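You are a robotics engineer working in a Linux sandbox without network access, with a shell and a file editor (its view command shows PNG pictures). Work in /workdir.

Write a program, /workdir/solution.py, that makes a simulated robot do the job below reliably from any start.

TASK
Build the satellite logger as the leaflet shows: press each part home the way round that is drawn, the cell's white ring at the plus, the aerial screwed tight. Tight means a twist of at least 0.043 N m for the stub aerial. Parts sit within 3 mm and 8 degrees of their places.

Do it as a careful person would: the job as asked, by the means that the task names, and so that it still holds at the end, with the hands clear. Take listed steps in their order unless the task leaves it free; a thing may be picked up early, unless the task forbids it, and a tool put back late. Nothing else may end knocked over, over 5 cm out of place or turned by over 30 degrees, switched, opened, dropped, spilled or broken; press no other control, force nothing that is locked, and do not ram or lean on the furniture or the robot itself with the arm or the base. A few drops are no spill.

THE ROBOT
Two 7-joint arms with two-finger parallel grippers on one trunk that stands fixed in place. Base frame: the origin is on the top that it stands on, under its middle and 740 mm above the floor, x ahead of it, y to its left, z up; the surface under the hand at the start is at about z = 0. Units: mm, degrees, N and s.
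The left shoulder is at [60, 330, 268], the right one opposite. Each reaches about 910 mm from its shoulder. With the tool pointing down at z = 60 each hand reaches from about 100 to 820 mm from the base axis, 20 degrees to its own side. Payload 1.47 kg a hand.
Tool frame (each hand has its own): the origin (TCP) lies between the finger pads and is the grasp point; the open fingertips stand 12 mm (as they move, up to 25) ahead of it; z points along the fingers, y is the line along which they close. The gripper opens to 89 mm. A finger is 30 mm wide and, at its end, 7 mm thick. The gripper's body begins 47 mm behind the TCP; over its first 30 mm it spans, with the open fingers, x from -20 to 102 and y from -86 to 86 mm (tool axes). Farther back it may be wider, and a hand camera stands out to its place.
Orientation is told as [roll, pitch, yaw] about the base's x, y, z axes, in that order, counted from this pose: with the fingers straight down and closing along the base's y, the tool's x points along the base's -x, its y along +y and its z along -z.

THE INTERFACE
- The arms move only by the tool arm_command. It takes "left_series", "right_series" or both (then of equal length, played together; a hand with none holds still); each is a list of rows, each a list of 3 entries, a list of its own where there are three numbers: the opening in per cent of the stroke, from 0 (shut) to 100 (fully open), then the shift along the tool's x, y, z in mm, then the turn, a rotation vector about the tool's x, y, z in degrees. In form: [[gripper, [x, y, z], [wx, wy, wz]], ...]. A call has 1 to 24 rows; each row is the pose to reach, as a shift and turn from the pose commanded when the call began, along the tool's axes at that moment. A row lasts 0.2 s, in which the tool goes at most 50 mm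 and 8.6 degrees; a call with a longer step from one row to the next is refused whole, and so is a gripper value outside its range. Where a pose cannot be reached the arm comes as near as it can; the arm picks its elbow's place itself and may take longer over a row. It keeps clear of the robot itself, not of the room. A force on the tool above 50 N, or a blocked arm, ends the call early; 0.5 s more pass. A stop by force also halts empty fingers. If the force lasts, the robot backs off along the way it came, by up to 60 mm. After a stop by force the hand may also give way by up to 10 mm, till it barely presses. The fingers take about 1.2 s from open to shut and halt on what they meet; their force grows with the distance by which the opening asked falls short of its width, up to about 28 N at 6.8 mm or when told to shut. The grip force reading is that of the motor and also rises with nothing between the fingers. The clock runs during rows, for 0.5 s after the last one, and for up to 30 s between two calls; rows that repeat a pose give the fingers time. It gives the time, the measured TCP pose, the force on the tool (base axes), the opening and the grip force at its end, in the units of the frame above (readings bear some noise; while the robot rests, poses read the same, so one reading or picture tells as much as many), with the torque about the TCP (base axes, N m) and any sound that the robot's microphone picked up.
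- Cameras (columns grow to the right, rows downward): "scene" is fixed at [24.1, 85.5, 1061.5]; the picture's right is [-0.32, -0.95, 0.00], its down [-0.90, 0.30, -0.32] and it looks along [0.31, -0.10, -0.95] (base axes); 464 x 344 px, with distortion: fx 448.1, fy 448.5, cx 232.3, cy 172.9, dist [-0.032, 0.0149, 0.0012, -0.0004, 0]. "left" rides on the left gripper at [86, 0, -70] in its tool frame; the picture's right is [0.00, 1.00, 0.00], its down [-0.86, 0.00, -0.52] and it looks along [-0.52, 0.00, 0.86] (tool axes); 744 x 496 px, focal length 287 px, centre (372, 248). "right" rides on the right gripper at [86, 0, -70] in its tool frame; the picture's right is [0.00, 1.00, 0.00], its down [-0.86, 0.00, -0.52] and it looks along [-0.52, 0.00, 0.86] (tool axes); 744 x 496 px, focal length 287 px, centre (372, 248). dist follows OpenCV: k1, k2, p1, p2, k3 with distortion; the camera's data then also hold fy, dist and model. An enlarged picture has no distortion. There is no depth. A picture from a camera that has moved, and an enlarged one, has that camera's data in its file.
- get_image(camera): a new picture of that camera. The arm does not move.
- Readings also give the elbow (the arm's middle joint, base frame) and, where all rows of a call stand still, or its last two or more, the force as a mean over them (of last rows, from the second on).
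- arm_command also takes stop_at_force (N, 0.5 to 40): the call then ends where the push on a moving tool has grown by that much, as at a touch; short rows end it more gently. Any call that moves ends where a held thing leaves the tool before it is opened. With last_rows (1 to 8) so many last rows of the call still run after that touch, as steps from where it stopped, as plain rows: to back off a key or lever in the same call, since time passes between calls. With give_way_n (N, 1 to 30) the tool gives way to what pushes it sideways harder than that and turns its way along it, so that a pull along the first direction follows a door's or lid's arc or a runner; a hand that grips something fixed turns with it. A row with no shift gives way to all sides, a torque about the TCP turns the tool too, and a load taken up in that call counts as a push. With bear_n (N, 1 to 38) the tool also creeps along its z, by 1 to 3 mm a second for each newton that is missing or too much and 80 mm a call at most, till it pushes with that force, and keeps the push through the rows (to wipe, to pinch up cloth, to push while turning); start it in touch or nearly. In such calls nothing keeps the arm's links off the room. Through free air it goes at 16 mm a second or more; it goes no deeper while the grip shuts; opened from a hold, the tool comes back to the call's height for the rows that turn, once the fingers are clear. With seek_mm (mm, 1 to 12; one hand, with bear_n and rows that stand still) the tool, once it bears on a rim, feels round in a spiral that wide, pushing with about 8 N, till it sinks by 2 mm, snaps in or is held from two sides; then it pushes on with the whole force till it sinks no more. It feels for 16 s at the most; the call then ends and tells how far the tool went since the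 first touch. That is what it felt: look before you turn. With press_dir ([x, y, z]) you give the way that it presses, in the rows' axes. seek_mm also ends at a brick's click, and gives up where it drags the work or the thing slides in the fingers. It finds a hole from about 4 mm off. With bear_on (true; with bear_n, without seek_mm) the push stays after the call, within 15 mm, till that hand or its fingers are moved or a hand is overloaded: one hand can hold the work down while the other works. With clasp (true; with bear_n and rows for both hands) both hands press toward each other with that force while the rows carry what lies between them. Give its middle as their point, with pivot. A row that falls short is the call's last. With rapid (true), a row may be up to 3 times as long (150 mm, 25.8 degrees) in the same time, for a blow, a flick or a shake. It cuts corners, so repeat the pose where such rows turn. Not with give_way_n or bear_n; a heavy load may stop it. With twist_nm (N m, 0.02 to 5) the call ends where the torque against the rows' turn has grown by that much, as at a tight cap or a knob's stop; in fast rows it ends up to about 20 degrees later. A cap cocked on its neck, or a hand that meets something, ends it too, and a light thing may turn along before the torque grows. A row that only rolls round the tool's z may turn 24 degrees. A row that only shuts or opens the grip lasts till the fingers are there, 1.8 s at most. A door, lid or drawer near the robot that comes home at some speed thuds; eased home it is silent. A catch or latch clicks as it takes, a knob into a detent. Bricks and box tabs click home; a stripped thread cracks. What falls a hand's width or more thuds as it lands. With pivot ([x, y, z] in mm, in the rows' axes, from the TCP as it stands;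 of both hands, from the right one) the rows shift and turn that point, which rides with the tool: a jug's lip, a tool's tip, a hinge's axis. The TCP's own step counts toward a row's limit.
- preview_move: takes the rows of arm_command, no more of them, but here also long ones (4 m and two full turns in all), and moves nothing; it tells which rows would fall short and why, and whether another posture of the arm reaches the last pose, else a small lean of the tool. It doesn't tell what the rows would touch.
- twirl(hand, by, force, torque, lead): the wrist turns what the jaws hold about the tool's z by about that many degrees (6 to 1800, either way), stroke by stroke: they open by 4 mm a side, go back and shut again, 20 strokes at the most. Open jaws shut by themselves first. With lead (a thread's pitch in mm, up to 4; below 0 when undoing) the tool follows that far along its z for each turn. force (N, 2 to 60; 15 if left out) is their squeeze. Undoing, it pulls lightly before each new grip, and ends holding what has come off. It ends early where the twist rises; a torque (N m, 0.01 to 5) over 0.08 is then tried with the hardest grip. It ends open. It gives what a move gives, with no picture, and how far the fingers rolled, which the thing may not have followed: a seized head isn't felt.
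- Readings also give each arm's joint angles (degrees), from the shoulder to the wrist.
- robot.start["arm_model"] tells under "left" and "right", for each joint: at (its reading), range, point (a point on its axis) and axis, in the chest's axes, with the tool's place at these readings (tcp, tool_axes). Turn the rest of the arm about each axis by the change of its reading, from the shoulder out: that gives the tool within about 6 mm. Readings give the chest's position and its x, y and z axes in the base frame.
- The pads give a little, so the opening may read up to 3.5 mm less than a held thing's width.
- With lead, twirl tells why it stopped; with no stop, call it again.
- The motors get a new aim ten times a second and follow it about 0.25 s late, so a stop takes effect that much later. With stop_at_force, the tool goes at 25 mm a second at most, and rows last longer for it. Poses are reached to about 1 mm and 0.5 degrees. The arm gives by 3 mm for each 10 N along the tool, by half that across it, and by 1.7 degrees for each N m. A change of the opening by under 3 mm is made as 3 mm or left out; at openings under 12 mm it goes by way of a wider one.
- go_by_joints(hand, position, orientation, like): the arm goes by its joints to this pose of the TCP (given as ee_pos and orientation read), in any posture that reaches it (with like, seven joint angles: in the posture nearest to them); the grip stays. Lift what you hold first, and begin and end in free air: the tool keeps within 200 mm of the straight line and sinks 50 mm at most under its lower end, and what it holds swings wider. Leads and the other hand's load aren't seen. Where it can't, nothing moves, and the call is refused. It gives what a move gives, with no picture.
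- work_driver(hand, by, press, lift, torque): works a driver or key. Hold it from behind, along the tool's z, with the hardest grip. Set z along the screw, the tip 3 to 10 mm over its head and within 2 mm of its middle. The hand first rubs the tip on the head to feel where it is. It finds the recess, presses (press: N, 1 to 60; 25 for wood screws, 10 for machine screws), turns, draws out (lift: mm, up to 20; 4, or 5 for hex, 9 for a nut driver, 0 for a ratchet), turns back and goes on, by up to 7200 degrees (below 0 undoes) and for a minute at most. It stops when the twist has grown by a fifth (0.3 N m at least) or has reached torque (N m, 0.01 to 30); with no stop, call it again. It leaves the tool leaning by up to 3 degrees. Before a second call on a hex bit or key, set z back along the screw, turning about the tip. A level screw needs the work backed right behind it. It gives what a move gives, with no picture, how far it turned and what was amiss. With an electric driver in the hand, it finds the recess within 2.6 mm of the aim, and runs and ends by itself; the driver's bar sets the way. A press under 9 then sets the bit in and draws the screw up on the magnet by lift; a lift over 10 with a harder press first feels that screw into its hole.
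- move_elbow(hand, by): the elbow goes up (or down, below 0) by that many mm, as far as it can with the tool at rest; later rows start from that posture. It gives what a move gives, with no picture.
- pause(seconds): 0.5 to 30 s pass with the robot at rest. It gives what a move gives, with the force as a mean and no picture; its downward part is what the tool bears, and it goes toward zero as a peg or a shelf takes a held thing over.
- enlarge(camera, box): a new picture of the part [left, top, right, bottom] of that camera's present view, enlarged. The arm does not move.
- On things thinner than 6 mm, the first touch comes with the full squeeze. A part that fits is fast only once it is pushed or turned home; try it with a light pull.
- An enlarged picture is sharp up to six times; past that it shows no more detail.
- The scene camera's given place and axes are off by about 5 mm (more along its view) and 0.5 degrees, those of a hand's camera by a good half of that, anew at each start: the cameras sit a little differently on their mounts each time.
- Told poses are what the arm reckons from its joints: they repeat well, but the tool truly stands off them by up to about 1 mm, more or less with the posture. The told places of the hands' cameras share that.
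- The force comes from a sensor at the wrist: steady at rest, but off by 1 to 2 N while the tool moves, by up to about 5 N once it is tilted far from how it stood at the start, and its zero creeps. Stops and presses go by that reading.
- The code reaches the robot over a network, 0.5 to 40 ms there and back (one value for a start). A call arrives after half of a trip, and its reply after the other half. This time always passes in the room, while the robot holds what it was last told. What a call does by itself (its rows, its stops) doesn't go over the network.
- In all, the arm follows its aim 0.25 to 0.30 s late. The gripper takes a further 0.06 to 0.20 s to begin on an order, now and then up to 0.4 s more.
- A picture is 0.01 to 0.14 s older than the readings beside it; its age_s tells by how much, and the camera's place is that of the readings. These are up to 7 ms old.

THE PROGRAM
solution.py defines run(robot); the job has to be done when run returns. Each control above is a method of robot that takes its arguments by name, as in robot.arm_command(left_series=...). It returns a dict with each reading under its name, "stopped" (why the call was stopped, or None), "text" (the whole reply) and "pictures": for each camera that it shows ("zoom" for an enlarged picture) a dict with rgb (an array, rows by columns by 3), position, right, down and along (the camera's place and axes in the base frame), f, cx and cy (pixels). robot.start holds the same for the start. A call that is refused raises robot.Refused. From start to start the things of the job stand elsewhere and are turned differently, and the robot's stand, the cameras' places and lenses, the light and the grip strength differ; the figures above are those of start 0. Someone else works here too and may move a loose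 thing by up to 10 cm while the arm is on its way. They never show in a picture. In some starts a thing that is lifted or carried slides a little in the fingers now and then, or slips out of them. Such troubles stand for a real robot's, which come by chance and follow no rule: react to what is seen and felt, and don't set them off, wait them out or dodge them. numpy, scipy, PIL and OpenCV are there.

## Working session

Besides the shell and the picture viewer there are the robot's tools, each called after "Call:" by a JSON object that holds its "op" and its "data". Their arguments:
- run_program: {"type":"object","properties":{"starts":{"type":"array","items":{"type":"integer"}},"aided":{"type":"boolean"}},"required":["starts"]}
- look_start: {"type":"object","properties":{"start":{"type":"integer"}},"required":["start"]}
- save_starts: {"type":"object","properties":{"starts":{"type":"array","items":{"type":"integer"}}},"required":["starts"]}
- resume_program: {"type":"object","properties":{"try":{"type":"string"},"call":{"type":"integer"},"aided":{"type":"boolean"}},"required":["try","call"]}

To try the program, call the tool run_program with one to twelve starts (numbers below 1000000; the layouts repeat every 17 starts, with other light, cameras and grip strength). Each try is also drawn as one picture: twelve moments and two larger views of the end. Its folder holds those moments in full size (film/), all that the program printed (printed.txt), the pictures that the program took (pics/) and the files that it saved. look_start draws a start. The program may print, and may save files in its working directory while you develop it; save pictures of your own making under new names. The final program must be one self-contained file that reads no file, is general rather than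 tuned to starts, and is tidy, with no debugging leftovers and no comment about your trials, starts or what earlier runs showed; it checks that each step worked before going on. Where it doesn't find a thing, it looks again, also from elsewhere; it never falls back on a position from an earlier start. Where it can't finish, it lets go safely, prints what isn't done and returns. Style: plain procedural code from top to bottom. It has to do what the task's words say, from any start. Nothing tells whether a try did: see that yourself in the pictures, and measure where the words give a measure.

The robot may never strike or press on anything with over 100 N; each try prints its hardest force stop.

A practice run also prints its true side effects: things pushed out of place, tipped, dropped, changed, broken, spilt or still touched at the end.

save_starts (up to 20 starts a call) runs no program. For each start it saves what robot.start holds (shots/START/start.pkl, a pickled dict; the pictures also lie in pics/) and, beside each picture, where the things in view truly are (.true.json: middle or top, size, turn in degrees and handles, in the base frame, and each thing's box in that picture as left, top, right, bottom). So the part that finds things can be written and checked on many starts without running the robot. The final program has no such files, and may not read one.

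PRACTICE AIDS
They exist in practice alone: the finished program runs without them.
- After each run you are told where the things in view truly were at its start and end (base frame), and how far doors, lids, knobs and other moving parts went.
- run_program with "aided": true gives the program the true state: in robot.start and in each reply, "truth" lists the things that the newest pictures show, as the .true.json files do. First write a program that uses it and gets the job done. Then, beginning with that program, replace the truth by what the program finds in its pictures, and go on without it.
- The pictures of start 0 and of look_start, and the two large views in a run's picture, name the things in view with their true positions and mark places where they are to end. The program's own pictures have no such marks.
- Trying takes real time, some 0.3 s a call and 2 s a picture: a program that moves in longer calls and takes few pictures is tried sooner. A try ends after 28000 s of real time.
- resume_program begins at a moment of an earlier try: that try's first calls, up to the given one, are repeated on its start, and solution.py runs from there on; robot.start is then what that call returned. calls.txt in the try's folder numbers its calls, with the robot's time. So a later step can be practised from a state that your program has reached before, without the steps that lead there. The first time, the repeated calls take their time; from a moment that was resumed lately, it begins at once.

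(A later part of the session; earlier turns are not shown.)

Call:
{"op": "run_program", "data": {"starts": [2018,2019,2020,2021,2022,2023]}}

```text
start 2018: the program ran to its end; ended at 1804 s after 1073 calls; force stops 0; side effects: none; picture: runs/052_start2018/film.png
truly, at the start (base frame, mm): carrier board middle [308.0, 82.0, 29.0], turned -90.0 degrees; logger controller middle [49.0, 148.0, 6.0], turned 33.0 degrees; logger display middle [253.0, 327.0, 18.0], turned -90.0 degrees; satellite receiver middle [223.0, 441.0, 16.0], turned 87.0 degrees; motion sensor middle [333.0, 257.0, 18.0], turned -90.0 degrees; memory module middle [389.0, 443.0, 14.0], turned 55.0 degrees; radio module middle [115.0, 105.0, 7.0], turned 63.0 degrees; charging module middle [384.0, -272.0, 14.0], turned 129.0 degrees; menu encoder middle [272.0, -145.0, 16.0], turned -107.0 degrees; screw terminal middle [411.0, -114.0, 15.0], turned 44.0 degrees; screw terminal middle [320.0, -299.0, 15.0], turned 122.0 degrees; menu knob middle [103.0, -39.0, 8.0], turned -122.0 degrees; stub aerial middle [323.0, -233.0, 36.0], turned -90.0 degrees; logger cell middle [410.0, -172.0, 17.0], turned -147.0 degrees; leaflet middle [607.0, 32.0, 133.0], turned -91.0 degrees; logger work board middle [338.0, 82.0, 9.0], turned -90.0 degrees
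truly, at the end (base frame, mm): carrier board middle [308.0, 82.0, 29.0], turned -90.0 degrees; logger controller middle [335.0, 164.0, 40.0], turned -90.0 degrees; logger display middle [270.0, 104.0, 40.0], turned -90.0 degrees; satellite receiver middle [332.0, 112.0, 42.0], turned -90.0 degrees; motion sensor middle [322.0, 62.0, 39.0], turned -90.0 degrees; memory module middle [266.0, 164.0, 40.0], turned -90.0 degrees; radio module middle [316.0, 16.0, 40.0], turned -90.0 degrees; charging module middle [264.0, 0.0, 40.0], turned -90.0 degrees; menu encoder middle [268.0, 50.0, 49.0], turned -90.0 degrees; screw terminal middle [374.0, 194.0, 44.0], turned -90.0 degrees; screw terminal middle [374.0, 148.0, 44.0], turned -90.0 degrees; menu knob middle [269.0, 49.0, 62.0], turned -95.0 degrees; stub aerial middle [330.0, -22.0, 66.0], turned -60.0 degrees; logger cell middle [368.0, 40.0, 44.0], turned -90.0 degrees; logger work board middle [338.0, 82.0, 9.0], turned -90.0 degrees; leaflet middle [607.0, 32.0, 133.0], turned -91.0 degrees

start 2019: the program ran to its end; ended at 2053 s after 1228 calls; force stops 0; side effects: none; picture: runs/052_start2019/film.png
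truly, at the start (base frame, mm): carrier board middle [258.0, -18.0, 29.0], turned -90.0 degrees; logger controller middle [70.0, 239.0, 6.0], turned 94.0 degrees; logger display middle [203.0, 227.0, 18.0], turned -90.0 degrees; satellite receiver middle [333.0, 266.0, 16.0], turned 134.0 degrees; motion sensor middle [283.0, 157.0, 18.0], turned -90.0 degrees; memory module middle [123.0, 38.0, 6.0], turned -31.0 degrees; radio module middle [76.0, 110.0, 7.0], turned -178.0 degrees; charging module middle [249.0, -373.0, 14.0], turned -161.0 degrees; menu encoder middle [296.0, -369.0, 16.0], turned 134.0 degrees; screw terminal middle [384.0, -47.0, 15.0], turned 171.0 degrees; screw terminal middle [366.0, -343.0, 15.0], turned -117.0 degrees; menu knob middle [390.0, -294.0, 16.0], turned -105.0 degrees; stub aerial middle [273.0, -333.0, 36.0], turned -90.0 degrees; logger cell middle [344.0, -243.0, 21.0], turned -90.0 degrees; leaflet middle [549.0, -87.0, 133.0], turned -92.0 degrees; logger work board middle [288.0, -18.0, 9.0], turned -90.0 degrees
truly, at the end (base frame, mm): carrier board middle [258.0, -18.0, 29.0], turned -90.0 degrees; logger controller middle [285.0, 64.0, 40.0], turned -90.0 degrees; logger display middle [220.0, 4.0, 39.0], turned -90.0 degrees; satellite receiver middle [282.0, 12.0, 43.0], turned -90.0 degrees; motion sensor middle [272.0, -38.0, 39.0], turned -90.0 degrees; memory module middle [216.0, 64.0, 40.0], turned -90.0 degrees; radio module middle [266.0, -84.0, 40.0], turned -90.0 degrees; charging module middle [214.0, -100.0, 40.0], turned -90.0 degrees; menu encoder middle [218.0, -50.0, 49.0], turned -90.0 degrees; screw terminal middle [324.0, 48.0, 44.0], turned -90.0 degrees; screw terminal middle [324.0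, 94.0, 44.0], turned -90.0 degrees; menu knob middle [218.0, -49.0, 62.0], turned 111.0 degrees; stub aerial middle [280.0, -122.0, 66.0], turned -60.0 degrees; logger cell middle [318.0, -60.0, 44.0], turned -91.0 degrees; logger work board middle [288.0, -18.0, 9.0], turned -90.0 degrees; leaflet middle [549.0, -87.0, 133.0], turned -92.0 degrees
terminal: it no longer lies where it was; trying again
charger: the arm did not get through; trying again

start 2020: the program ran to its end; ended at 1643 s after 1014 calls; force stops 1, the hardest at 50 N; side effects: none; picture: runs/052_start2020/film.png
truly, at the start (base frame, mm): carrier board middle [308.0, -168.0, 29.0], turned -90.0 degrees; logger controller middle [97.0, -112.0, 6.0], turned 111.0 degrees; logger display middle [253.0, 77.0, 18.0], turned -90.0 degrees; satellite receiver middle [168.0, -87.0, 8.0], turned -178.0 degrees; motion sensor middle [333.0, 7.0, 18.0], turned -90.0 degrees; memory module middle [281.0, 192.0, 14.0], turned 163.0 degrees; radio module middle [126.0, 175.0, 7.0], turned -143.0 degrees; charging module middle [216.0, -450.0, 14.0], turned -79.0 degrees; menu encoder middle [203.0, -333.0, 15.0], turned 176.0 degrees; screw terminal middle [505.0, -218.0, 9.0], turned -90.0 degrees; screw terminal middle [369.0, -525.0, 15.0], turned -80.0 degrees; menu knob middle [224.0, -528.0, 16.0], turned -32.0 degrees; stub aerial middle [323.0, -483.0, 36.0], turned -90.0 degrees; logger cell middle [444.0, -425.0, 17.0], turned -136.0 degrees; leaflet middle [608.0, -168.0, 133.0], turned -90.0 degrees; blue work t-shirt middle [351.0, -677.0, 44.0], its own corners (two of the hem, then the upper outer ends) [[342.0, -583.0, 3.0], [370.0, -688.0, 2.0], [221.0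, -596.0, 12.0], [410.0, -608.0, 1.0]], the middle of its top edge [318.0, -787.0, 5.0], 12% lying open
truly, at the end (base frame, mm): carrier board middle [308.0, -168.0, 29.0], turned -90.0 degrees; logger controller middle [335.0, -86.0, 40.0], turned -90.0 degrees; logger display middle [270.0, -146.0, 39.0], turned -90.0 degrees; satellite receiver middle [332.0, -138.0, 43.0], turned -90.0 degrees; motion sensor middle [322.0, -188.0, 39.0], turned -90.0 degrees; memory module middle [266.0, -86.0, 40.0], turned -90.0 degrees; radio module middle [316.0, -234.0, 40.0], turned -90.0 degrees; charging module middle [264.0, -250.0, 40.0], turned -90.0 degrees; menu encoder middle [268.0, -200.0, 49.0], turned -90.0 degrees; screw terminal middle [374.0, -102.0, 44.0], turned -90.0 degrees; screw terminal middle [374.0, -56.0, 44.0], turned -90.0 degrees; menu knob middle [268.0, -199.0, 62.0], turned -42.0 degrees; stub aerial middle [330.0, -272.0, 66.0], turned -150.0 degrees; logger cell middle [368.0, -210.0, 44.0], turned -90.0 degrees; logger work board middle [338.0, -168.0, 9.0], turned -90.0 degrees; leaflet middle [608.0, -168.0, 133.0], turned -90.0 degrees

start 2021: the program ran to its end; ended at 1715 s after 1092 calls; force stops 0; side effects: none; picture: runs/052_start2021/film.png
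truly, at the start (base frame, mm): carrier board middle [308.0, 32.0, 29.0], turned -90.0 degrees; logger controller middle [387.0, 280.0, 14.0], turned -140.0 degrees; logger display middle [253.0, 277.0, 18.0], turned -90.0 degrees; satellite receiver middle [178.0, 98.0, 8.0], turned -132.0 degrees; motion sensor middle [333.0, 207.0, 18.0], turned -90.0 degrees; memory module middle [113.0, 90.0, 6.0], turned 48.0 degrees; radio module middle [212.0, 399.0, 15.0], turned 53.0 degrees; charging module middle [62.0, -150.0, 6.0], turned 139.0 degrees; menu encoder middle [436.0, -203.0, 16.0], turned -128.0 degrees; screw terminal middle [348.0, -147.0, 15.0], turned -90.0 degrees; screw terminal middle [399.0, -337.0, 15.0], turned -117.0 degrees; menu knob middle [237.0, -135.0, 16.0], turned -35.0 degrees; stub aerial middle [323.0, -283.0, 36.0], turned -90.0 degrees; logger cell middle [394.0, -193.0, 21.0], turned -90.0 degrees; logger work board middle [338.0, 32.0, 9.0], turned -90.0 degrees; leaflet middle [623.0, 133.0, 133.0], turned -90.0 degrees
truly, at the end (base frame, mm): carrier board middle [308.0, 32.0, 29.0], turned -90.0 degrees; logger controller middle [335.0, 114.0, 40.0], turned -90.0 degrees; logger display middle [270.0, 54.0, 39.0], turned -90.0 degrees; satellite receiver middle [332.0, 62.0, 42.0], turned -90.0 degrees; motion sensor middle [322.0, 12.0, 40.0], turned -90.0 degrees; memory module middle [266.0, 114.0, 40.0], turned -90.0 degrees; radio module middle [316.0, -34.0, 40.0], turned -90.0 degrees; charging module middle [264.0, -50.0, 40.0], turned -90.0 degrees; menu encoder middle [268.0, 0.0, 49.0], turned -90.0 degrees; screw terminal middle [374.0, 144.0, 44.0], turned -90.0 degrees; screw terminal middle [374.0,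 98.0, 44.0], turned -90.0 degrees; menu knob middle [268.0, 0.0, 62.0], turned -4.0 degrees; stub aerial middle [330.0, -72.0, 66.0], turned -60.0 degrees; logger cell middle [368.0, -10.0, 44.0], turned -90.0 degrees; logger work board middle [338.0, 32.0, 9.0], turned -90.0 degrees; leaflet middle [623.0, 133.0, 133.0], turned -90.0 degrees
terminal: it no longer lies where it was; trying again

start 2022: the program ran to its end; ended at 1681 s after 1041 calls; force stops 0; side effects: none; picture: runs/052_start2022/film.png
truly, at the start (base frame, mm): carrier board middle [349.0, 72.0, 29.0], turned -2.0 degrees; logger controller middle [190.0, 323.0, 6.0], turned 5.0 degrees; logger display middle [253.0, 277.0, 18.0], turned -90.0 degrees; satellite receiver middle [281.0, 332.0, 16.0], turned -172.0 degrees; motion sensor middle [333.0, 207.0, 18.0], turned -90.0 degrees; memory module middle [148.0, 207.0, 6.0], turned 30.0 degrees; radio module middle [333.0, 347.0, 19.0], turned -90.0 degrees; charging module middle [282.0, -335.0, 14.0], turned -15.0 degrees; menu encoder middle [262.0, -94.0, 16.0], turned 160.0 degrees; screw terminal middle [344.0, -39.0, 15.0], turned 78.0 degrees; screw terminal middle [174.0, -161.0, 9.0], turned 81.0 degrees; menu knob middle [202.0, -284.0, 16.0], turned 1.0 degrees; stub aerial middle [323.0, -283.0, 36.0], turned -90.0 degrees; logger cell middle [366.0, -252.0, 17.0], turned 119.0 degrees; leaflet middle [609.0, 61.0, 133.0], turned -89.0 degrees; logger work board middle [338.0, 32.0, 9.0], turned -90.0 degrees
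truly, at the end (base frame, mm): carrier board middle [349.0, 72.0, 29.0], turned -3.0 degrees; logger controller middle [268.0, 102.0, 41.0], turned -3.0 degrees; logger display middle [326.0, 35.0, 39.0], turned -3.0 degrees; satellite receiver middle [320.0, 97.0, 43.0], turned -3.0 degrees; motion sensor middle [370.0, 85.0, 39.0], turned -3.0 degrees; memory module middle [266.0, 34.0, 40.0], turned -3.0 degrees; radio module middle [416.0, 77.0, 40.0], turned -3.0 degrees; charging module middle [429.0, 24.0, 40.0], turned -2.0 degrees; menu encoder middle [380.0, 30.0, 49.0], turned -3.0 degrees; screw terminal middle [286.0, 141.0, 44.0], turned -3.0 degrees; screw terminal middle [240.0, 143.0, 44.0], turned -3.0 degrees; menu knob middle [380.0, 31.0, 62.0], turned 119.0 degrees; stub aerial middle [454.0, 89.0, 66.0], turned -122.0 degrees; logger cell middle [394.0, 130.0, 44.0], turned -3.0 degrees; leaflet middle [609.0, 61.0, 133.0], turned -89.0 degrees; logger work board middle [338.0, 32.0, 9.0], turned -90.0 degrees

start 2023: the program ran to its end; ended at 1533 s after 936 calls; force stops 0; side effects: none; picture: runs/052_start2023/film.png
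truly, at the start (base frame, mm): carrier board middle [308.0, -68.0, 29.0], turned -90.0 degrees; logger controller middle [189.0, 85.0, 6.0], turned 179.0 degrees; logger display middle [253.0, 177.0, 18.0], turned -90.0 degrees; satellite receiver middle [202.0, 298.0, 16.0], turned -24.0 degrees; motion sensor middle [333.0, 107.0, 18.0], turned -90.0 degrees; memory module middle [149.0, -5.0, 6.0], turned -66.0 degrees; radio module middle [272.0, 291.0, 15.0], turned 1.0 degrees; charging module middle [363.0, -449.0, 14.0], turned 110.0 degrees; menu encoder middle [206.0, -354.0, 16.0], turned 129.0 degrees; screw terminal middle [447.0, -216.0, 15.0], turned -85.0 degrees; screw terminal middle [233.0, -256.0, 15.0], turned 12.0 degrees; menu knob middle [278.0, -327.0, 16.0], turned 32.0 degrees; stub aerial middle [323.0, -383.0, 36.0], turned -90.0 degrees; logger cell middle [367.0, -337.0, 17.0], turned -177.0 degrees; leaflet middle [608.0, -62.0, 133.0], turned -89.0 degrees; logger work board middle [338.0, -68.0, 9.0], turned -90.0 degrees
truly, at the end (base frame, mm): carrier board middle [308.0, -68.0, 29.0], turned -90.0 degrees; logger controller middle [335.0, 13.0, 40.0], turned -90.0 degrees; logger display middle [270.0, -46.0, 39.0], turned -90.0 degrees; satellite receiver middle [332.0, -39.0, 43.0], turned -90.0 degrees; motion sensor middle [322.0, -88.0, 39.0], turned -91.0 degrees; memory module middle [266.0, 14.0, 40.0], turned -90.0 degrees; radio module middle [315.0, -134.0, 41.0], turned -90.0 degrees; charging module middle [263.0, -150.0, 40.0], turned -90.0 degrees; menu encoder middle [268.0, -100.0, 49.0], turned -90.0 degrees; screw terminal middle [374.0, 43.0, 44.0], turned -90.0 degrees; screw terminal middle [374.0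, -3.0, 44.0], turned -90.0 degrees; menu knob middle [267.0, -101.0, 62.0], turned 95.0 degrees; stub aerial middle [329.0, -172.0, 66.0], turned 60.0 degrees; logger cell middle [367.0, -111.0, 44.0], turned -90.0 degrees; logger work board middle [338.0, -68.0, 9.0], turned -90.0 degrees; leaflet middle [608.0, -62.0, 133.0], turned -89.0 degrees
```

```bash
cd /workdir; cmp solution.py tmp/final_v3.py && echo same; python3 - <<'E'
import cv2,glob,numpy as np
ims=[]
for s in range(2018,2024):
    fs=sorted((f for f in glob.glob(f'runs/052_start{s}/pics/*_zoom.png')),key=lambda f:int(f.split('/')[-1].split('_')[0]))
    im=cv2.imread(f'runs/052_start{s}/film.png')[600:,:640]; im=im.copy(); cv2.putText(im,str(s),(5,25),0,0.8,(0,0,255),2); 
    z=cv2.resize(cv2.imread(fs[-1]),(500,333),interpolation=cv2.INTER_AREA); cv2.putText(z,str(s),(5,25),0,0.8,(0,0,255),2); ims.append(z)
cv2.imwrite('tmp/a.png',np.vstack([np.hstack(ims[i:i+3]) for i in (0,3)]))
E
for s in 2018 2019 2020 2021 2022 2023; do echo -n "$s: "; awk '/twirl/{t++; n=0; next} t{n++} END{print t" twirls"}' runs/052_start$s/calls.txt; done
```

```text
same
2018: 2 twirls
2019: 2 twirls
2020: 2 twirls
2021: 2 twirls
2022: 2 twirls
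2023: 2 twirls
```

View /workdir/tmp/a.png

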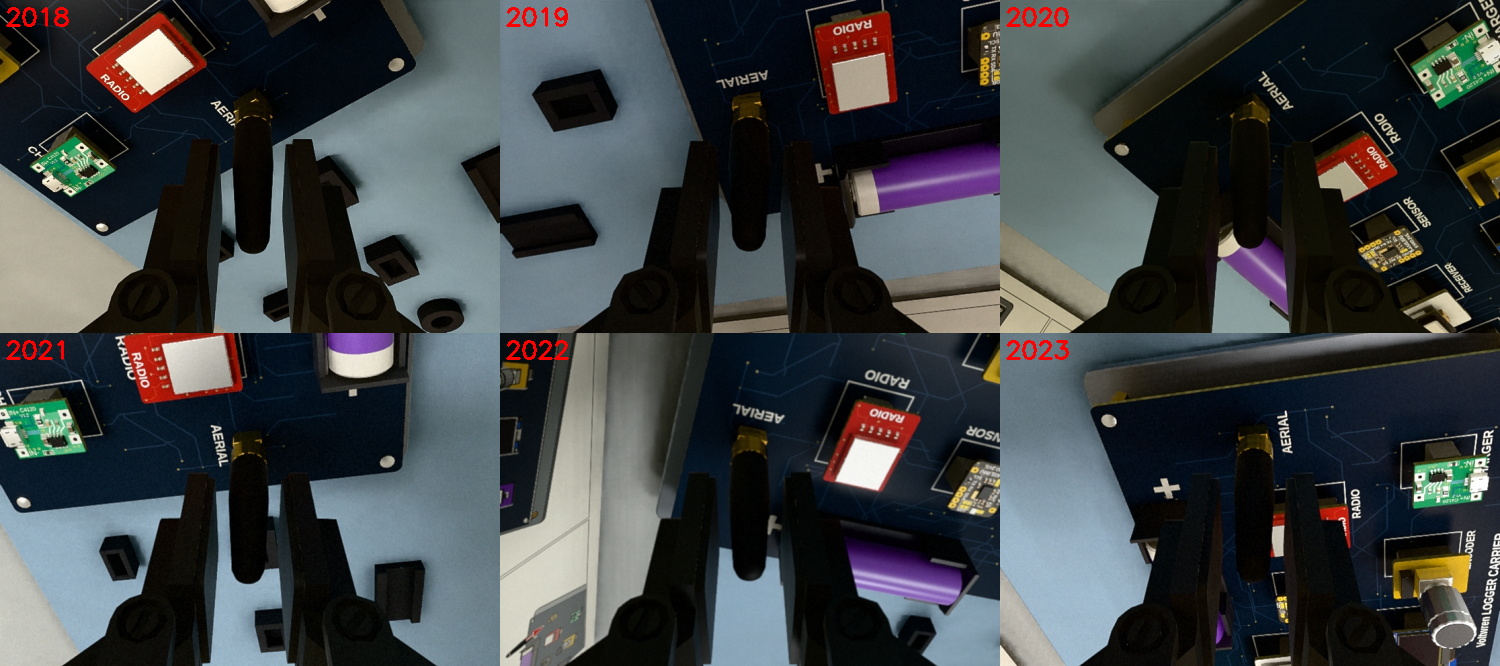

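View /workdir/runs/052_start2020/film.png

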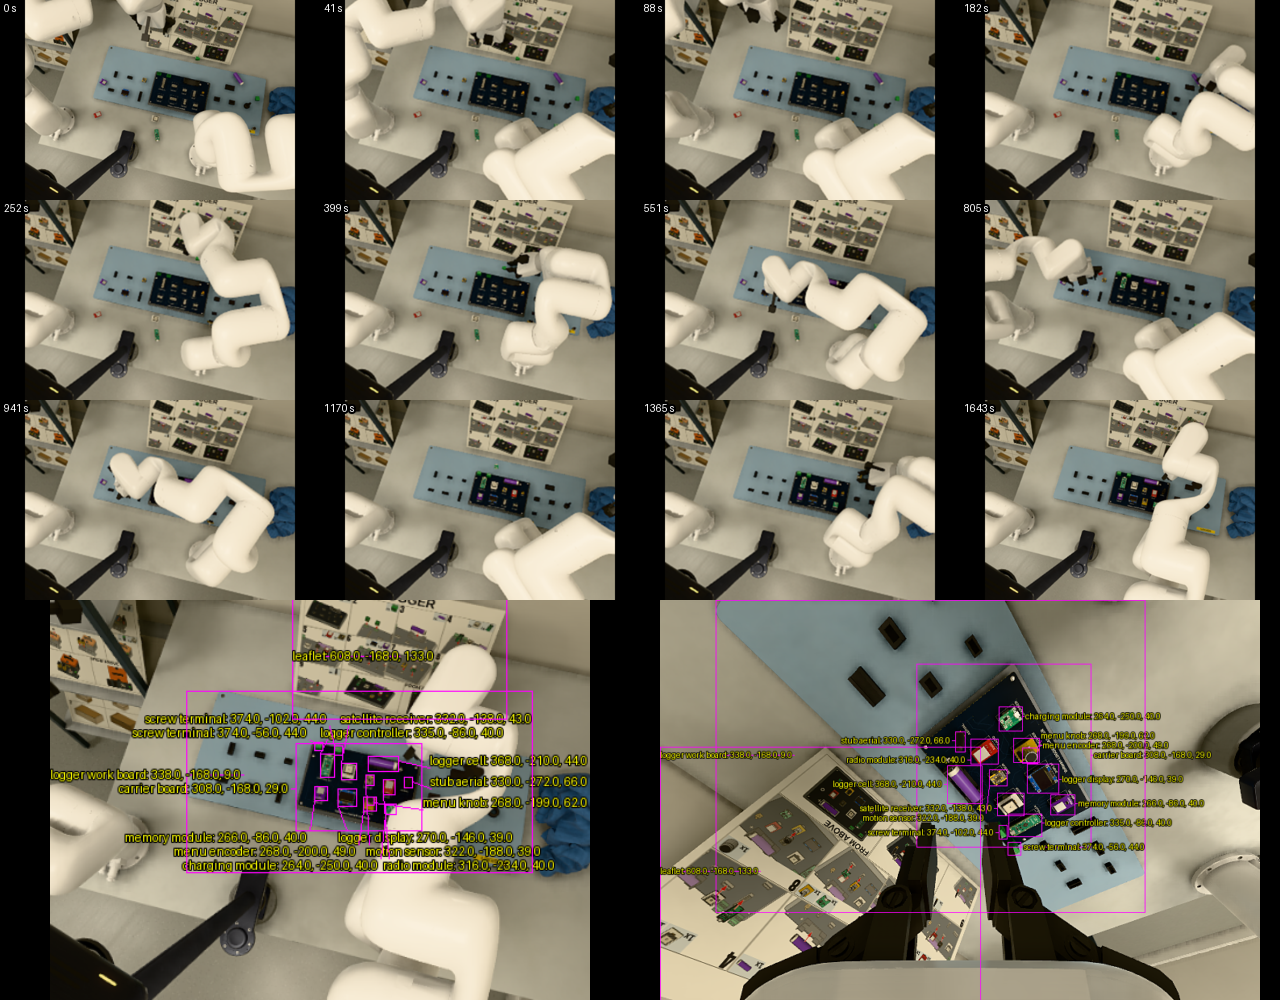

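Call:
{"op": "run_program", "data": {"starts": [2024,2025,2026,2027,2028,2031]}}

```text
start 2024: the program ran to its end; ended at 1682 s after 1058 calls; force stops 0; side effects: none; picture: runs/053_start2024/film.png
truly, at the start (base frame, mm): carrier board middle [308.0, 32.0, 29.0], turned -90.0 degrees; logger controller middle [326.0, 398.0, 14.0], turned -155.0 degrees; logger display middle [253.0, 277.0, 18.0], turned -90.0 degrees; satellite receiver middle [170.0, 130.0, 8.0], turned 47.0 degrees; motion sensor middle [333.0, 207.0, 18.0], turned -90.0 degrees; memory module middle [208.0, 199.0, 14.0], turned 90.0 degrees; radio module middle [382.0, 295.0, 15.0], turned 144.0 degrees; charging module middle [177.0, -79.0, 6.0], turned -143.0 degrees; menu encoder middle [314.0, -249.0, 16.0], turned -91.0 degrees; screw terminal middle [476.0, -66.0, 15.0], turned -60.0 degrees; screw terminal middle [206.0, -294.0, 15.0], turned 121.0 degrees; menu knob middle [388.0, -286.0, 16.0], turned 94.0 degrees; stub aerial middle [323.0, -283.0, 36.0], turned -90.0 degrees; logger cell middle [441.0, -208.0, 17.0], turned -98.0 degrees; logger work board middle [338.0, 32.0, 9.0], turned -90.0 degrees; leaflet middle [620.0, 123.0, 133.0], turned -90.0 degrees
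truly, at the end (base frame, mm): carrier board middle [308.0, 32.0, 29.0], turned -90.0 degrees; logger controller middle [334.0, 114.0, 40.0], turned -90.0 degrees; logger display middle [270.0, 54.0, 40.0], turned -90.0 degrees; satellite receiver middle [332.0, 62.0, 42.0], turned -90.0 degrees; motion sensor middle [322.0, 12.0, 39.0], turned -90.0 degrees; memory module middle [266.0, 114.0, 40.0], turned -90.0 degrees; radio module middle [316.0, -34.0, 40.0], turned -90.0 degrees; charging module middle [264.0, -50.0, 40.0], turned -90.0 degrees; menu encoder middle [268.0, 0.0, 49.0], turned -90.0 degrees; screw terminal middle [374.0, 144.0, 44.0], turned -90.0 degrees; screw terminal middle [374.0, 98.0, 44.0], turned -90.0 degrees; menu knob middle [268.0, 0.0, 62.0], turned 1.0 degrees; stub aerial middle [330.0, -72.0, 66.0], turned -60.0 degrees; logger cell middle [368.0, -10.0, 44.0], turned -90.0 degrees; logger work board middle [338.0, 32.0, 9.0], turned -90.0 degrees; leaflet middle [620.0, 123.0, 133.0], turned -90.0 degrees
terminal: it no longer lies where it was; trying again

start 2025: the program ran to its end; ended at 1786 s after 1072 calls; force stops 0; side effects: none; picture: runs/053_start2025/film.png
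truly, at the start (base frame, mm): carrier board middle [347.0, 23.0, 29.0], turned 7.0 degrees; logger controller middle [86.0, 170.0, 6.0], turned -120.0 degrees; logger display middle [253.0, 277.0, 18.0], turned -90.0 degrees; satellite receiver middle [179.0, 352.0, 8.0], turned 63.0 degrees; motion sensor middle [333.0, 207.0, 18.0], turned -90.0 degrees; memory module middle [381.0, 303.0, 14.0], turned 110.0 degrees; radio module middle [356.0, 367.0, 14.0], turned -145.0 degrees; charging module middle [167.0, -316.0, 6.0], turned 34.0 degrees; menu encoder middle [174.0, -31.0, 8.0], turned -179.0 degrees; screw terminal middle [380.0, 161.0, 15.0], turned -121.0 degrees; screw terminal middle [377.0, -264.0, 15.0], turned -13.0 degrees; menu knob middle [115.0, -252.0, 8.0], turned -158.0 degrees; stub aerial middle [323.0, -283.0, 36.0], turned -90.0 degrees; logger cell middle [394.0, -193.0, 21.0], turned -90.0 degrees; leaflet middle [621.0, 18.0, 133.0], turned -89.0 degrees; logger work board middle [338.0, 32.0, 9.0], turned -90.0 degrees
truly, at the end (base frame, mm): carrier board middle [347.0, 23.0, 29.0], turned 7.0 degrees; logger controller middle [263.0, 39.0, 41.0], turned 7.0 degrees; logger display middle [330.0, -17.0, 39.0], turned 7.0 degrees; satellite receiver middle [314.0, 43.0, 43.0], turned 7.0 degrees; motion sensor middle [365.0, 39.0, 40.0], turned 7.0 degrees; memory module middle [271.0, -29.0, 40.0], turned 7.0 degrees; radio module middle [412.0, 39.0, 40.0], turned 7.0 degrees; charging module middle [434.0, -11.0, 40.0], turned 7.0 degrees; menu encoder middle [384.0, -13.0, 49.0], turned 7.0 degrees; screw terminal middle [228.0, 75.0, 44.0], turned 7.0 degrees; screw terminal middle [274.0, 81.0, 44.0], turned 7.0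 degrees; menu knob middle [384.0, -13.0, 62.0], turned 169.0 degrees; stub aerial middle [448.0, 57.0, 66.0], turned -53.0 degrees; logger cell middle [382.0, 88.0, 44.0], turned 7.0 degrees; leaflet middle [621.0, 18.0, 133.0], turned -89.0 degrees; logger work board middle [338.0, 32.0, 9.0], turned -90.0 degrees
encoder: the hand did not get to its place; trying again

start 2026: the program ran to its end; ended at 2816 s after 1878 calls; force stops 0; side effects: none; picture: runs/053_start2026/film.png
truly, at the start (base frame, mm): carrier board middle [326.0, -60.0, 29.0], turned 100.0 degrees; logger controller middle [341.0, 212.0, 14.0], turned -130.0 degrees; logger display middle [253.0, 177.0, 18.0], turned -90.0 degrees; satellite receiver middle [333.0, 303.0, 16.0], turned -164.0 degrees; motion sensor middle [333.0, 107.0, 18.0], turned -90.0 degrees; memory module middle [160.0, 138.0, 6.0], turned 26.0 degrees; radio module middle [204.0, 235.0, 15.0], turned -87.0 degrees; charging module middle [418.0, -374.0, 14.0], turned -159.0 degrees; menu encoder middle [371.0, -381.0, 16.0], turned 6.0 degrees; screw terminal middle [427.0, -245.0, 15.0], turned 140.0 degrees; screw terminal middle [217.0, -445.0, 15.0], turned 2.0 degrees; menu knob middle [325.0, -351.0, 16.0], turned 166.0 degrees; stub aerial middle [323.0, -383.0, 36.0], turned -90.0 degrees; logger cell middle [348.0, -305.0, 17.0], turned -54.0 degrees; leaflet middle [608.0, -143.0, 133.0], turned -90.0 degrees; logger work board middle [338.0, -68.0, 9.0], turned -90.0 degrees
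truly, at the end (base frame, mm): carrier board middle [327.0, -60.0, 29.0], turned 100.0 degrees; logger controller middle [314.0, -145.0, 40.0], turned 99.0 degrees; logger display middle [368.0, -75.0, 40.0], turned 99.0 degrees; satellite receiver middle [308.0, -94.0, 43.0], turned 99.0 degrees; motion sensor middle [309.0, -43.0, 39.0], turned 99.0 degrees; memory module middle [382.0, -134.0, 40.0], turned 100.0 degrees; radio module middle [307.0, 4.0, 40.0], turned 100.0 degrees; charging module middle [356.0, 28.0, 40.0], turned 100.0 degrees; menu encoder middle [361.0, -22.0, 49.0], turned 100.0 degrees; screw terminal middle [273.0, -136.0, 44.0], turned 100.0 degrees; screw terminal middle [281.0, -182.0, 44.0], turned 100.0 degrees; menu knob middle [361.0, -21.0, 62.0], turned -100.0 degrees; stub aerial middle [287.0, 39.0, 66.0], turned -121.0 degrees; logger cell middle [260.0, -29.0, 44.0], turned 100.0 degrees; logger work board middle [338.0, -68.0, 9.0], turned -90.0 degrees; leaflet middle [608.0, -143.0, 133.0], turned -90.0 degrees
receiver: it did not come up; trying again
radio: the arm did not get through; trying again
knob: it does not sit home; trying again
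knob: it would not go into its seat; trying again
knob: it does not sit home; trying again
knob: it would not go into its seat; trying again
knob: it does not sit home; trying again

start 2027: the program ran to its end; ended at 1547 s after 907 calls; force stops 1, the hardest at 50 N; side effects: none; picture: runs/053_start2027/film.png
truly, at the start (base frame, mm): carrier board middle [358.0, -22.0, 29.0], turned 176.0 degrees; logger controller middle [60.0, 192.0, 6.0], turned 9.0 degrees; logger display middle [253.0, 177.0, 18.0], turned -90.0 degrees; satellite receiver middle [211.0, 120.0, 16.0], turned -166.0 degrees; motion sensor middle [333.0, 107.0, 18.0], turned -90.0 degrees; memory module middle [385.0, 263.0, 14.0], turned -47.0 degrees; radio module middle [280.0, 299.0, 15.0], turned 48.0 degrees; charging module middle [146.0, -132.0, 6.0], turned -149.0 degrees; menu encoder middle [148.0, -182.0, 13.0], turned -178.0 degrees; screw terminal middle [454.0, -235.0, 15.0], turned 121.0 degrees; screw terminal middle [259.0, -375.0, 15.0], turned 66.0 degrees; menu knob middle [225.0, -448.0, 16.0], turned 32.0 degrees; stub aerial middle [323.0, -383.0, 36.0], turned -90.0 degrees; logger cell middle [394.0, -293.0, 21.0], turned -90.0 degrees; leaflet middle [619.0, -78.0, 133.0], turned -89.0 degrees; logger work board middle [338.0, -68.0, 9.0], turned -90.0 degrees
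truly, at the end (base frame, mm): carrier board middle [358.0, -22.0, 29.0], turned 176.0 degrees; logger controller middle [438.0, -54.0, 40.0], turned 176.0 degrees; logger display middle [382.0, 14.0, 39.0], turned 176.0 degrees; satellite receiver middle [387.0, -48.0, 43.0], turned 177.0 degrees; motion sensor middle [337.0, -35.0, 39.0], turned 176.0 degrees; memory module middle [442.0, 14.0, 40.0], turned 176.0 degrees; radio module middle [292.0, -26.0, 40.0], turned 176.0 degrees; charging module middle [279.0, 27.0, 40.0], turned 176.0 degrees; menu encoder middle [329.0, 20.0, 49.0], turned 176.0 degrees; screw terminal middle [466.0, -95.0, 44.0], turned 176.0 degrees; screw terminal middle [420.0, -92.0, 44.0], turned 176.0 degrees; menu knob middle [329.0, 20.0, 62.0], turned -157.0 degrees; stub aerial middle [253.0, -37.0, 66.0], turned 86.0 degrees; logger cell middle [312.0, -79.0, 44.0], turned 176.0 degrees; logger work board middle [338.0, -68.0, 9.0], turned -90.0 degrees; leaflet middle [619.0, -78.0, 133.0], turned -89.0 degrees
controller: the hand did not get to its place; trying again

start 2028: the program ran to its end; ended at 1795 s after 1101 calls; force stops 1, the hardest at 50 N; side effects: none; picture: runs/053_start2028/film.png
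truly, at the start (base frame, mm): carrier board middle [308.0, -68.0, 29.0], turned -90.0 degrees; logger controller middle [203.0, 105.0, 14.0], turned -132.0 degrees; logger display middle [253.0, 177.0, 18.0], turned -90.0 degrees; satellite receiver middle [227.0, 299.0, 16.0], turned 109.0 degrees; motion sensor middle [333.0, 107.0, 18.0], turned -90.0 degrees; memory module middle [119.0, -40.0, 6.0], turned -125.0 degrees; radio module middle [292.0, 253.0, 15.0], turned -172.0 degrees; charging module middle [428.0, -346.0, 14.0], turned -104.0 degrees; menu encoder middle [218.0, -269.0, 16.0], turned 162.0 degrees; screw terminal middle [474.0, -92.0, 15.0], turned 126.0 degrees; screw terminal middle [245.0, -329.0, 15.0], turned 92.0 degrees; menu knob middle [402.0, -385.0, 16.0], turned -36.0 degrees; stub aerial middle [323.0, -383.0, 36.0], turned -90.0 degrees; logger cell middle [394.0, -293.0, 21.0], turned -90.0 degrees; leaflet middle [613.0, -20.0, 133.0], turned -93.0 degrees; logger work board middle [338.0, -68.0, 9.0], turned -90.0 degrees
truly, at the end (base frame, mm): carrier board middle [308.0, -68.0, 29.0], turned -90.0 degrees; logger controller middle [335.0, 14.0, 40.0], turned -90.0 degrees; logger display middle [270.0, -46.0, 39.0], turned -90.0 degrees; satellite receiver middle [332.0, -38.0, 43.0], turned -90.0 degrees; motion sensor middle [322.0, -88.0, 40.0], turned -90.0 degrees; memory module middle [266.0, 14.0, 40.0], turned -90.0 degrees; radio module middle [316.0, -134.0, 40.0], turned -91.0 degrees; charging module middle [264.0, -150.0, 40.0], turned -90.0 degrees; menu encoder middle [268.0, -100.0, 49.0], turned -90.0 degrees; screw terminal middle [374.0, 44.0, 44.0], turned -90.0 degrees; screw terminal middle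 [374.0, -2.0, 44.0], turned -90.0 degrees; menu knob middle [268.0, -100.0, 62.0], turned -7.0 degrees; stub aerial middle [330.0, -172.0, 66.0], turned -149.0 degrees; logger cell middle [368.0, -110.0, 45.0], turned -90.0 degrees; logger work board middle [338.0, -68.0, 9.0], turned -90.0 degrees; leaflet middle [613.0, -20.0, 133.0], turned -93.0 degrees
terminal: it no longer lies where it was; trying again

start 2031: the program ran to its end; ended at 2068 s after 1235 calls; force stops 0; side effects: none; picture: runs/053_start2031/film.png
truly, at the start (base frame, mm): carrier board middle [258.0, 82.0, 29.0], turned -90.0 degrees; logger controller middle [73.0, 153.0, 6.0], turned 173.0 degrees; logger display middle [203.0, 327.0, 18.0], turned -90.0 degrees; satellite receiver middle [238.0, 386.0, 16.0], turned 178.0 degrees; motion sensor middle [283.0, 257.0, 18.0], turned -90.0 degrees; radio module middle [303.0, 439.0, 15.0], turned 5.0 degrees; charging module middle [143.0, -257.0, 6.0], turned -105.0 degrees; menu encoder middle [254.0, -148.0, 16.0], turned 17.0 degrees; screw terminal middle [399.0, 119.0, 15.0], turned 107.0 degrees; screw terminal middle [261.0, -268.0, 15.0], turned 105.0 degrees; menu knob middle [157.0, -116.0, 16.0], turned -153.0 degrees; stub aerial middle [273.0, -233.0, 36.0], turned -90.0 degrees; logger cell middle [334.0, -191.0, 19.0], turned -109.0 degrees; leaflet middle [542.0, 99.0, 133.0], turned -90.0 degrees; logger work board middle [288.0, 82.0, 9.0], turned -90.0 degrees
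truly, at the end (base frame, mm): carrier board middle [258.0, 82.0, 29.0], turned -90.0 degrees; logger controller middle [285.0, 163.0, 40.0], turned -90.0 degrees; logger display middle [220.0, 104.0, 39.0], turned -91.0 degrees; satellite receiver middle [282.0, 112.0, 42.0], turned -90.0 degrees; motion sensor middle [272.0, 62.0, 39.0], turned -90.0 degrees; memory module middle [216.0, 164.0, 40.0], turned -90.0 degrees; radio module middle [266.0, 16.0, 40.0], turned -90.0 degrees; charging module middle [214.0, 0.0, 40.0], turned -90.0 degrees; menu encoder middle [218.0, 50.0, 49.0], turned -90.0 degrees; screw terminal middle [324.0, 193.0, 44.0], turned -90.0 degrees; screw terminal middle [324.0, 147.0, 44.0], turned -90.0 degrees; menu knob middle [218.0, 50.0, 62.0], turned -150.0 degrees; stub aerial middle [280.0, -22.0, 66.0], turned -151.0 degrees; logger cell middle [318.0, 39.0, 44.0], turned -90.0 degrees; logger work board middle [288.0, 82.0, 9.0], turned -90.0 degrees; leaflet middle [542.0, 99.0, 133.0], turned -90.0 degrees
charger: the arm did not get through; trying again
charger: the arm did not get through; trying again
charger: the arm did not get through; trying again
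charger: the arm did not get through; trying again
charger: the arm did not get through; trying again
charger: the arm did not get through; trying again
```

```bash
cd /workdir; cmp solution.py tmp/final_v3.py && echo same; for s in 2024 2025 2026 2027 2028 2031; do cmp -s runs/053_start$s/solution.py solution.py && echo -n "$s same; "; done; echo; python3 - <<'E'
import cv2,glob,numpy as np
ims=[]
for s in (2024,2025,2026,2027,2028,2031):
    fs=sorted((f for f in glob.glob(f'runs/053_start{s}/pics/*_zoom.png')),key=lambda f:int(f.split('/')[-1].split('_')[0]))
    z=cv2.resize(cv2.imread(fs[-1]),(500,333),interpolation=cv2.INTER_AREA); cv2.putText(z,str(s),(5,25),0,0.8,(0,0,255),2); ims.append(z)
cv2.imwrite('tmp/b.png',np.vstack([np.hstack(ims[i:i+3]) for i in (0,3)]))
E
echo 2026; awk '$1>1150' runs/053_start2026/calls.txt | grep -E "enlarge|get_image|twirl" | awk '{printf "%s%s ", $1, substr($4,1,1)} END{print ""}'
echo 2031; awk '$1>780 && $1<1080' runs/053_start2031/calls.txt | awk '{printf "%s%s ", $1, ($4=="go_by_joints"?"J":($4=="arm_command"?"a":($4=="enlarge"?"E":"G")))} END{print ""}'
```

```text
same
2024 same; 2025 same; 2026 same; 2027 same; 2028 same; 2031 same; 
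2026
1151e 1155e 1167e 1179e 1190e 1203e 1212e 1225e 1238e 1256e 1262e 1265e 1268e 1271g 1274g 1277g 1280g 1286g 1289g 1292g 1295g 1298e 1301e 1304e 1309e 1321e 1337e 1340e 1342e 1349e 1358e 1374e 1377e 1380e 1384e 1396e 1405e 1418e 1427e 1440e 1453e 1466e 1479e 1491e 1515e 1518e 1521e 1526e 1538e 1551e 1564e 1588e 1596e 1599e 1602e 1605g 1608g 1611g 1614g 1620g 1623g 1626g 1629g 1632e 1635e 1638e 1646e 1659e 1679e 1682e 1685e 1692e 1704e 1723e 1726e 1729e 1733e 1741e 1754e 1767e 1780e 1793e 1807e 1826e 1833e 1836e 1838e 1842e 1854e 1867t 1868t 1876e 
2031
781a 782a 783a 784a 785a 786a 787a 788a 789E 790a 791J 792J 793J 794J 795a 796J 797a 798E 799J 800a 801E 802J 803a 804E 805a 806a 807J 808J 809a 810E 811a 812a 813a 814a 815a 816a 817a 818a 819J 820a 821a 822a 823a 824a 825a 826a 827a 828a 829a 830a 831a 832J 833J 834a 835a 836E 837J 838a 839E 840J 841a 842E 843a 844J 845a 846J 847J 848J 849a 850J 851a 852J 853J 854a 855E 856J 857a 858E 859J 860a 861E 862a 863J 864J 865a 866J 867J 868J 869a 870J 871a 872J 873a 874E 875J 876a 877E 878J 879a 880E 881a 882J 883a 884J 885J 886J 887a 888J 889a 890J 891J 892a 893E 894J 895a 896E 897J 898a 899E 900a 901J 902J 903a 904J 905J 906J 907a 908J 909a 910J 911a 912E 913J 914a 915E 916J 917a 918E 919a 920J 921a 922J 923J 924J 925a 926J 927a 928J 929a 930E 931J 932a 933E 934J 935a 936E 937a 938J 939a 940J 941J 942J 943a 944J 945a 946J 947J 948a 949E 950a 951J 952a 953E 954J 955a 956E 957a 958J 959a 960E 961a 962a 963a 964a 965a 966a 967a 968a 969a 970J 971a 972a 973a 974a 975a 976a 977a 978a 979a 980a 981a 982a 983a 984J 985J 986a 987a 988E 989J 990a 991E 992J 993E 994a 995J 996J 997a 998E 999a 1000a 1001a 1002a 1003a 1004a 1005a 1006a 1007a 1008J 1009a 1010E 1011a 1012a 1013a 1014a 1015a 1016a 1017a 1018a 1019a 1020a 1021a 1022a 1023a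 1024a 1025a 1026a 1027E 1028a 1029J 1030a 1031a 1032E 1033J 1034a 1035E 1036J 1037a 1038E 1039a 1040J 1041a 1042J 1043a 1044E 1045a 1046a 1047a 1048a 1049a 1050a 1051a 1052a 1053a 1054J 1055J 1056a 1057E 1058a 1059a 1060a 1061a 1062a 1063a 1064a 1065a 1066J 1067a 1068a 1069E 1070J 1071a 1072E 1073J 1074E 1075a 1076J 1077a 1078E 1079a 
```

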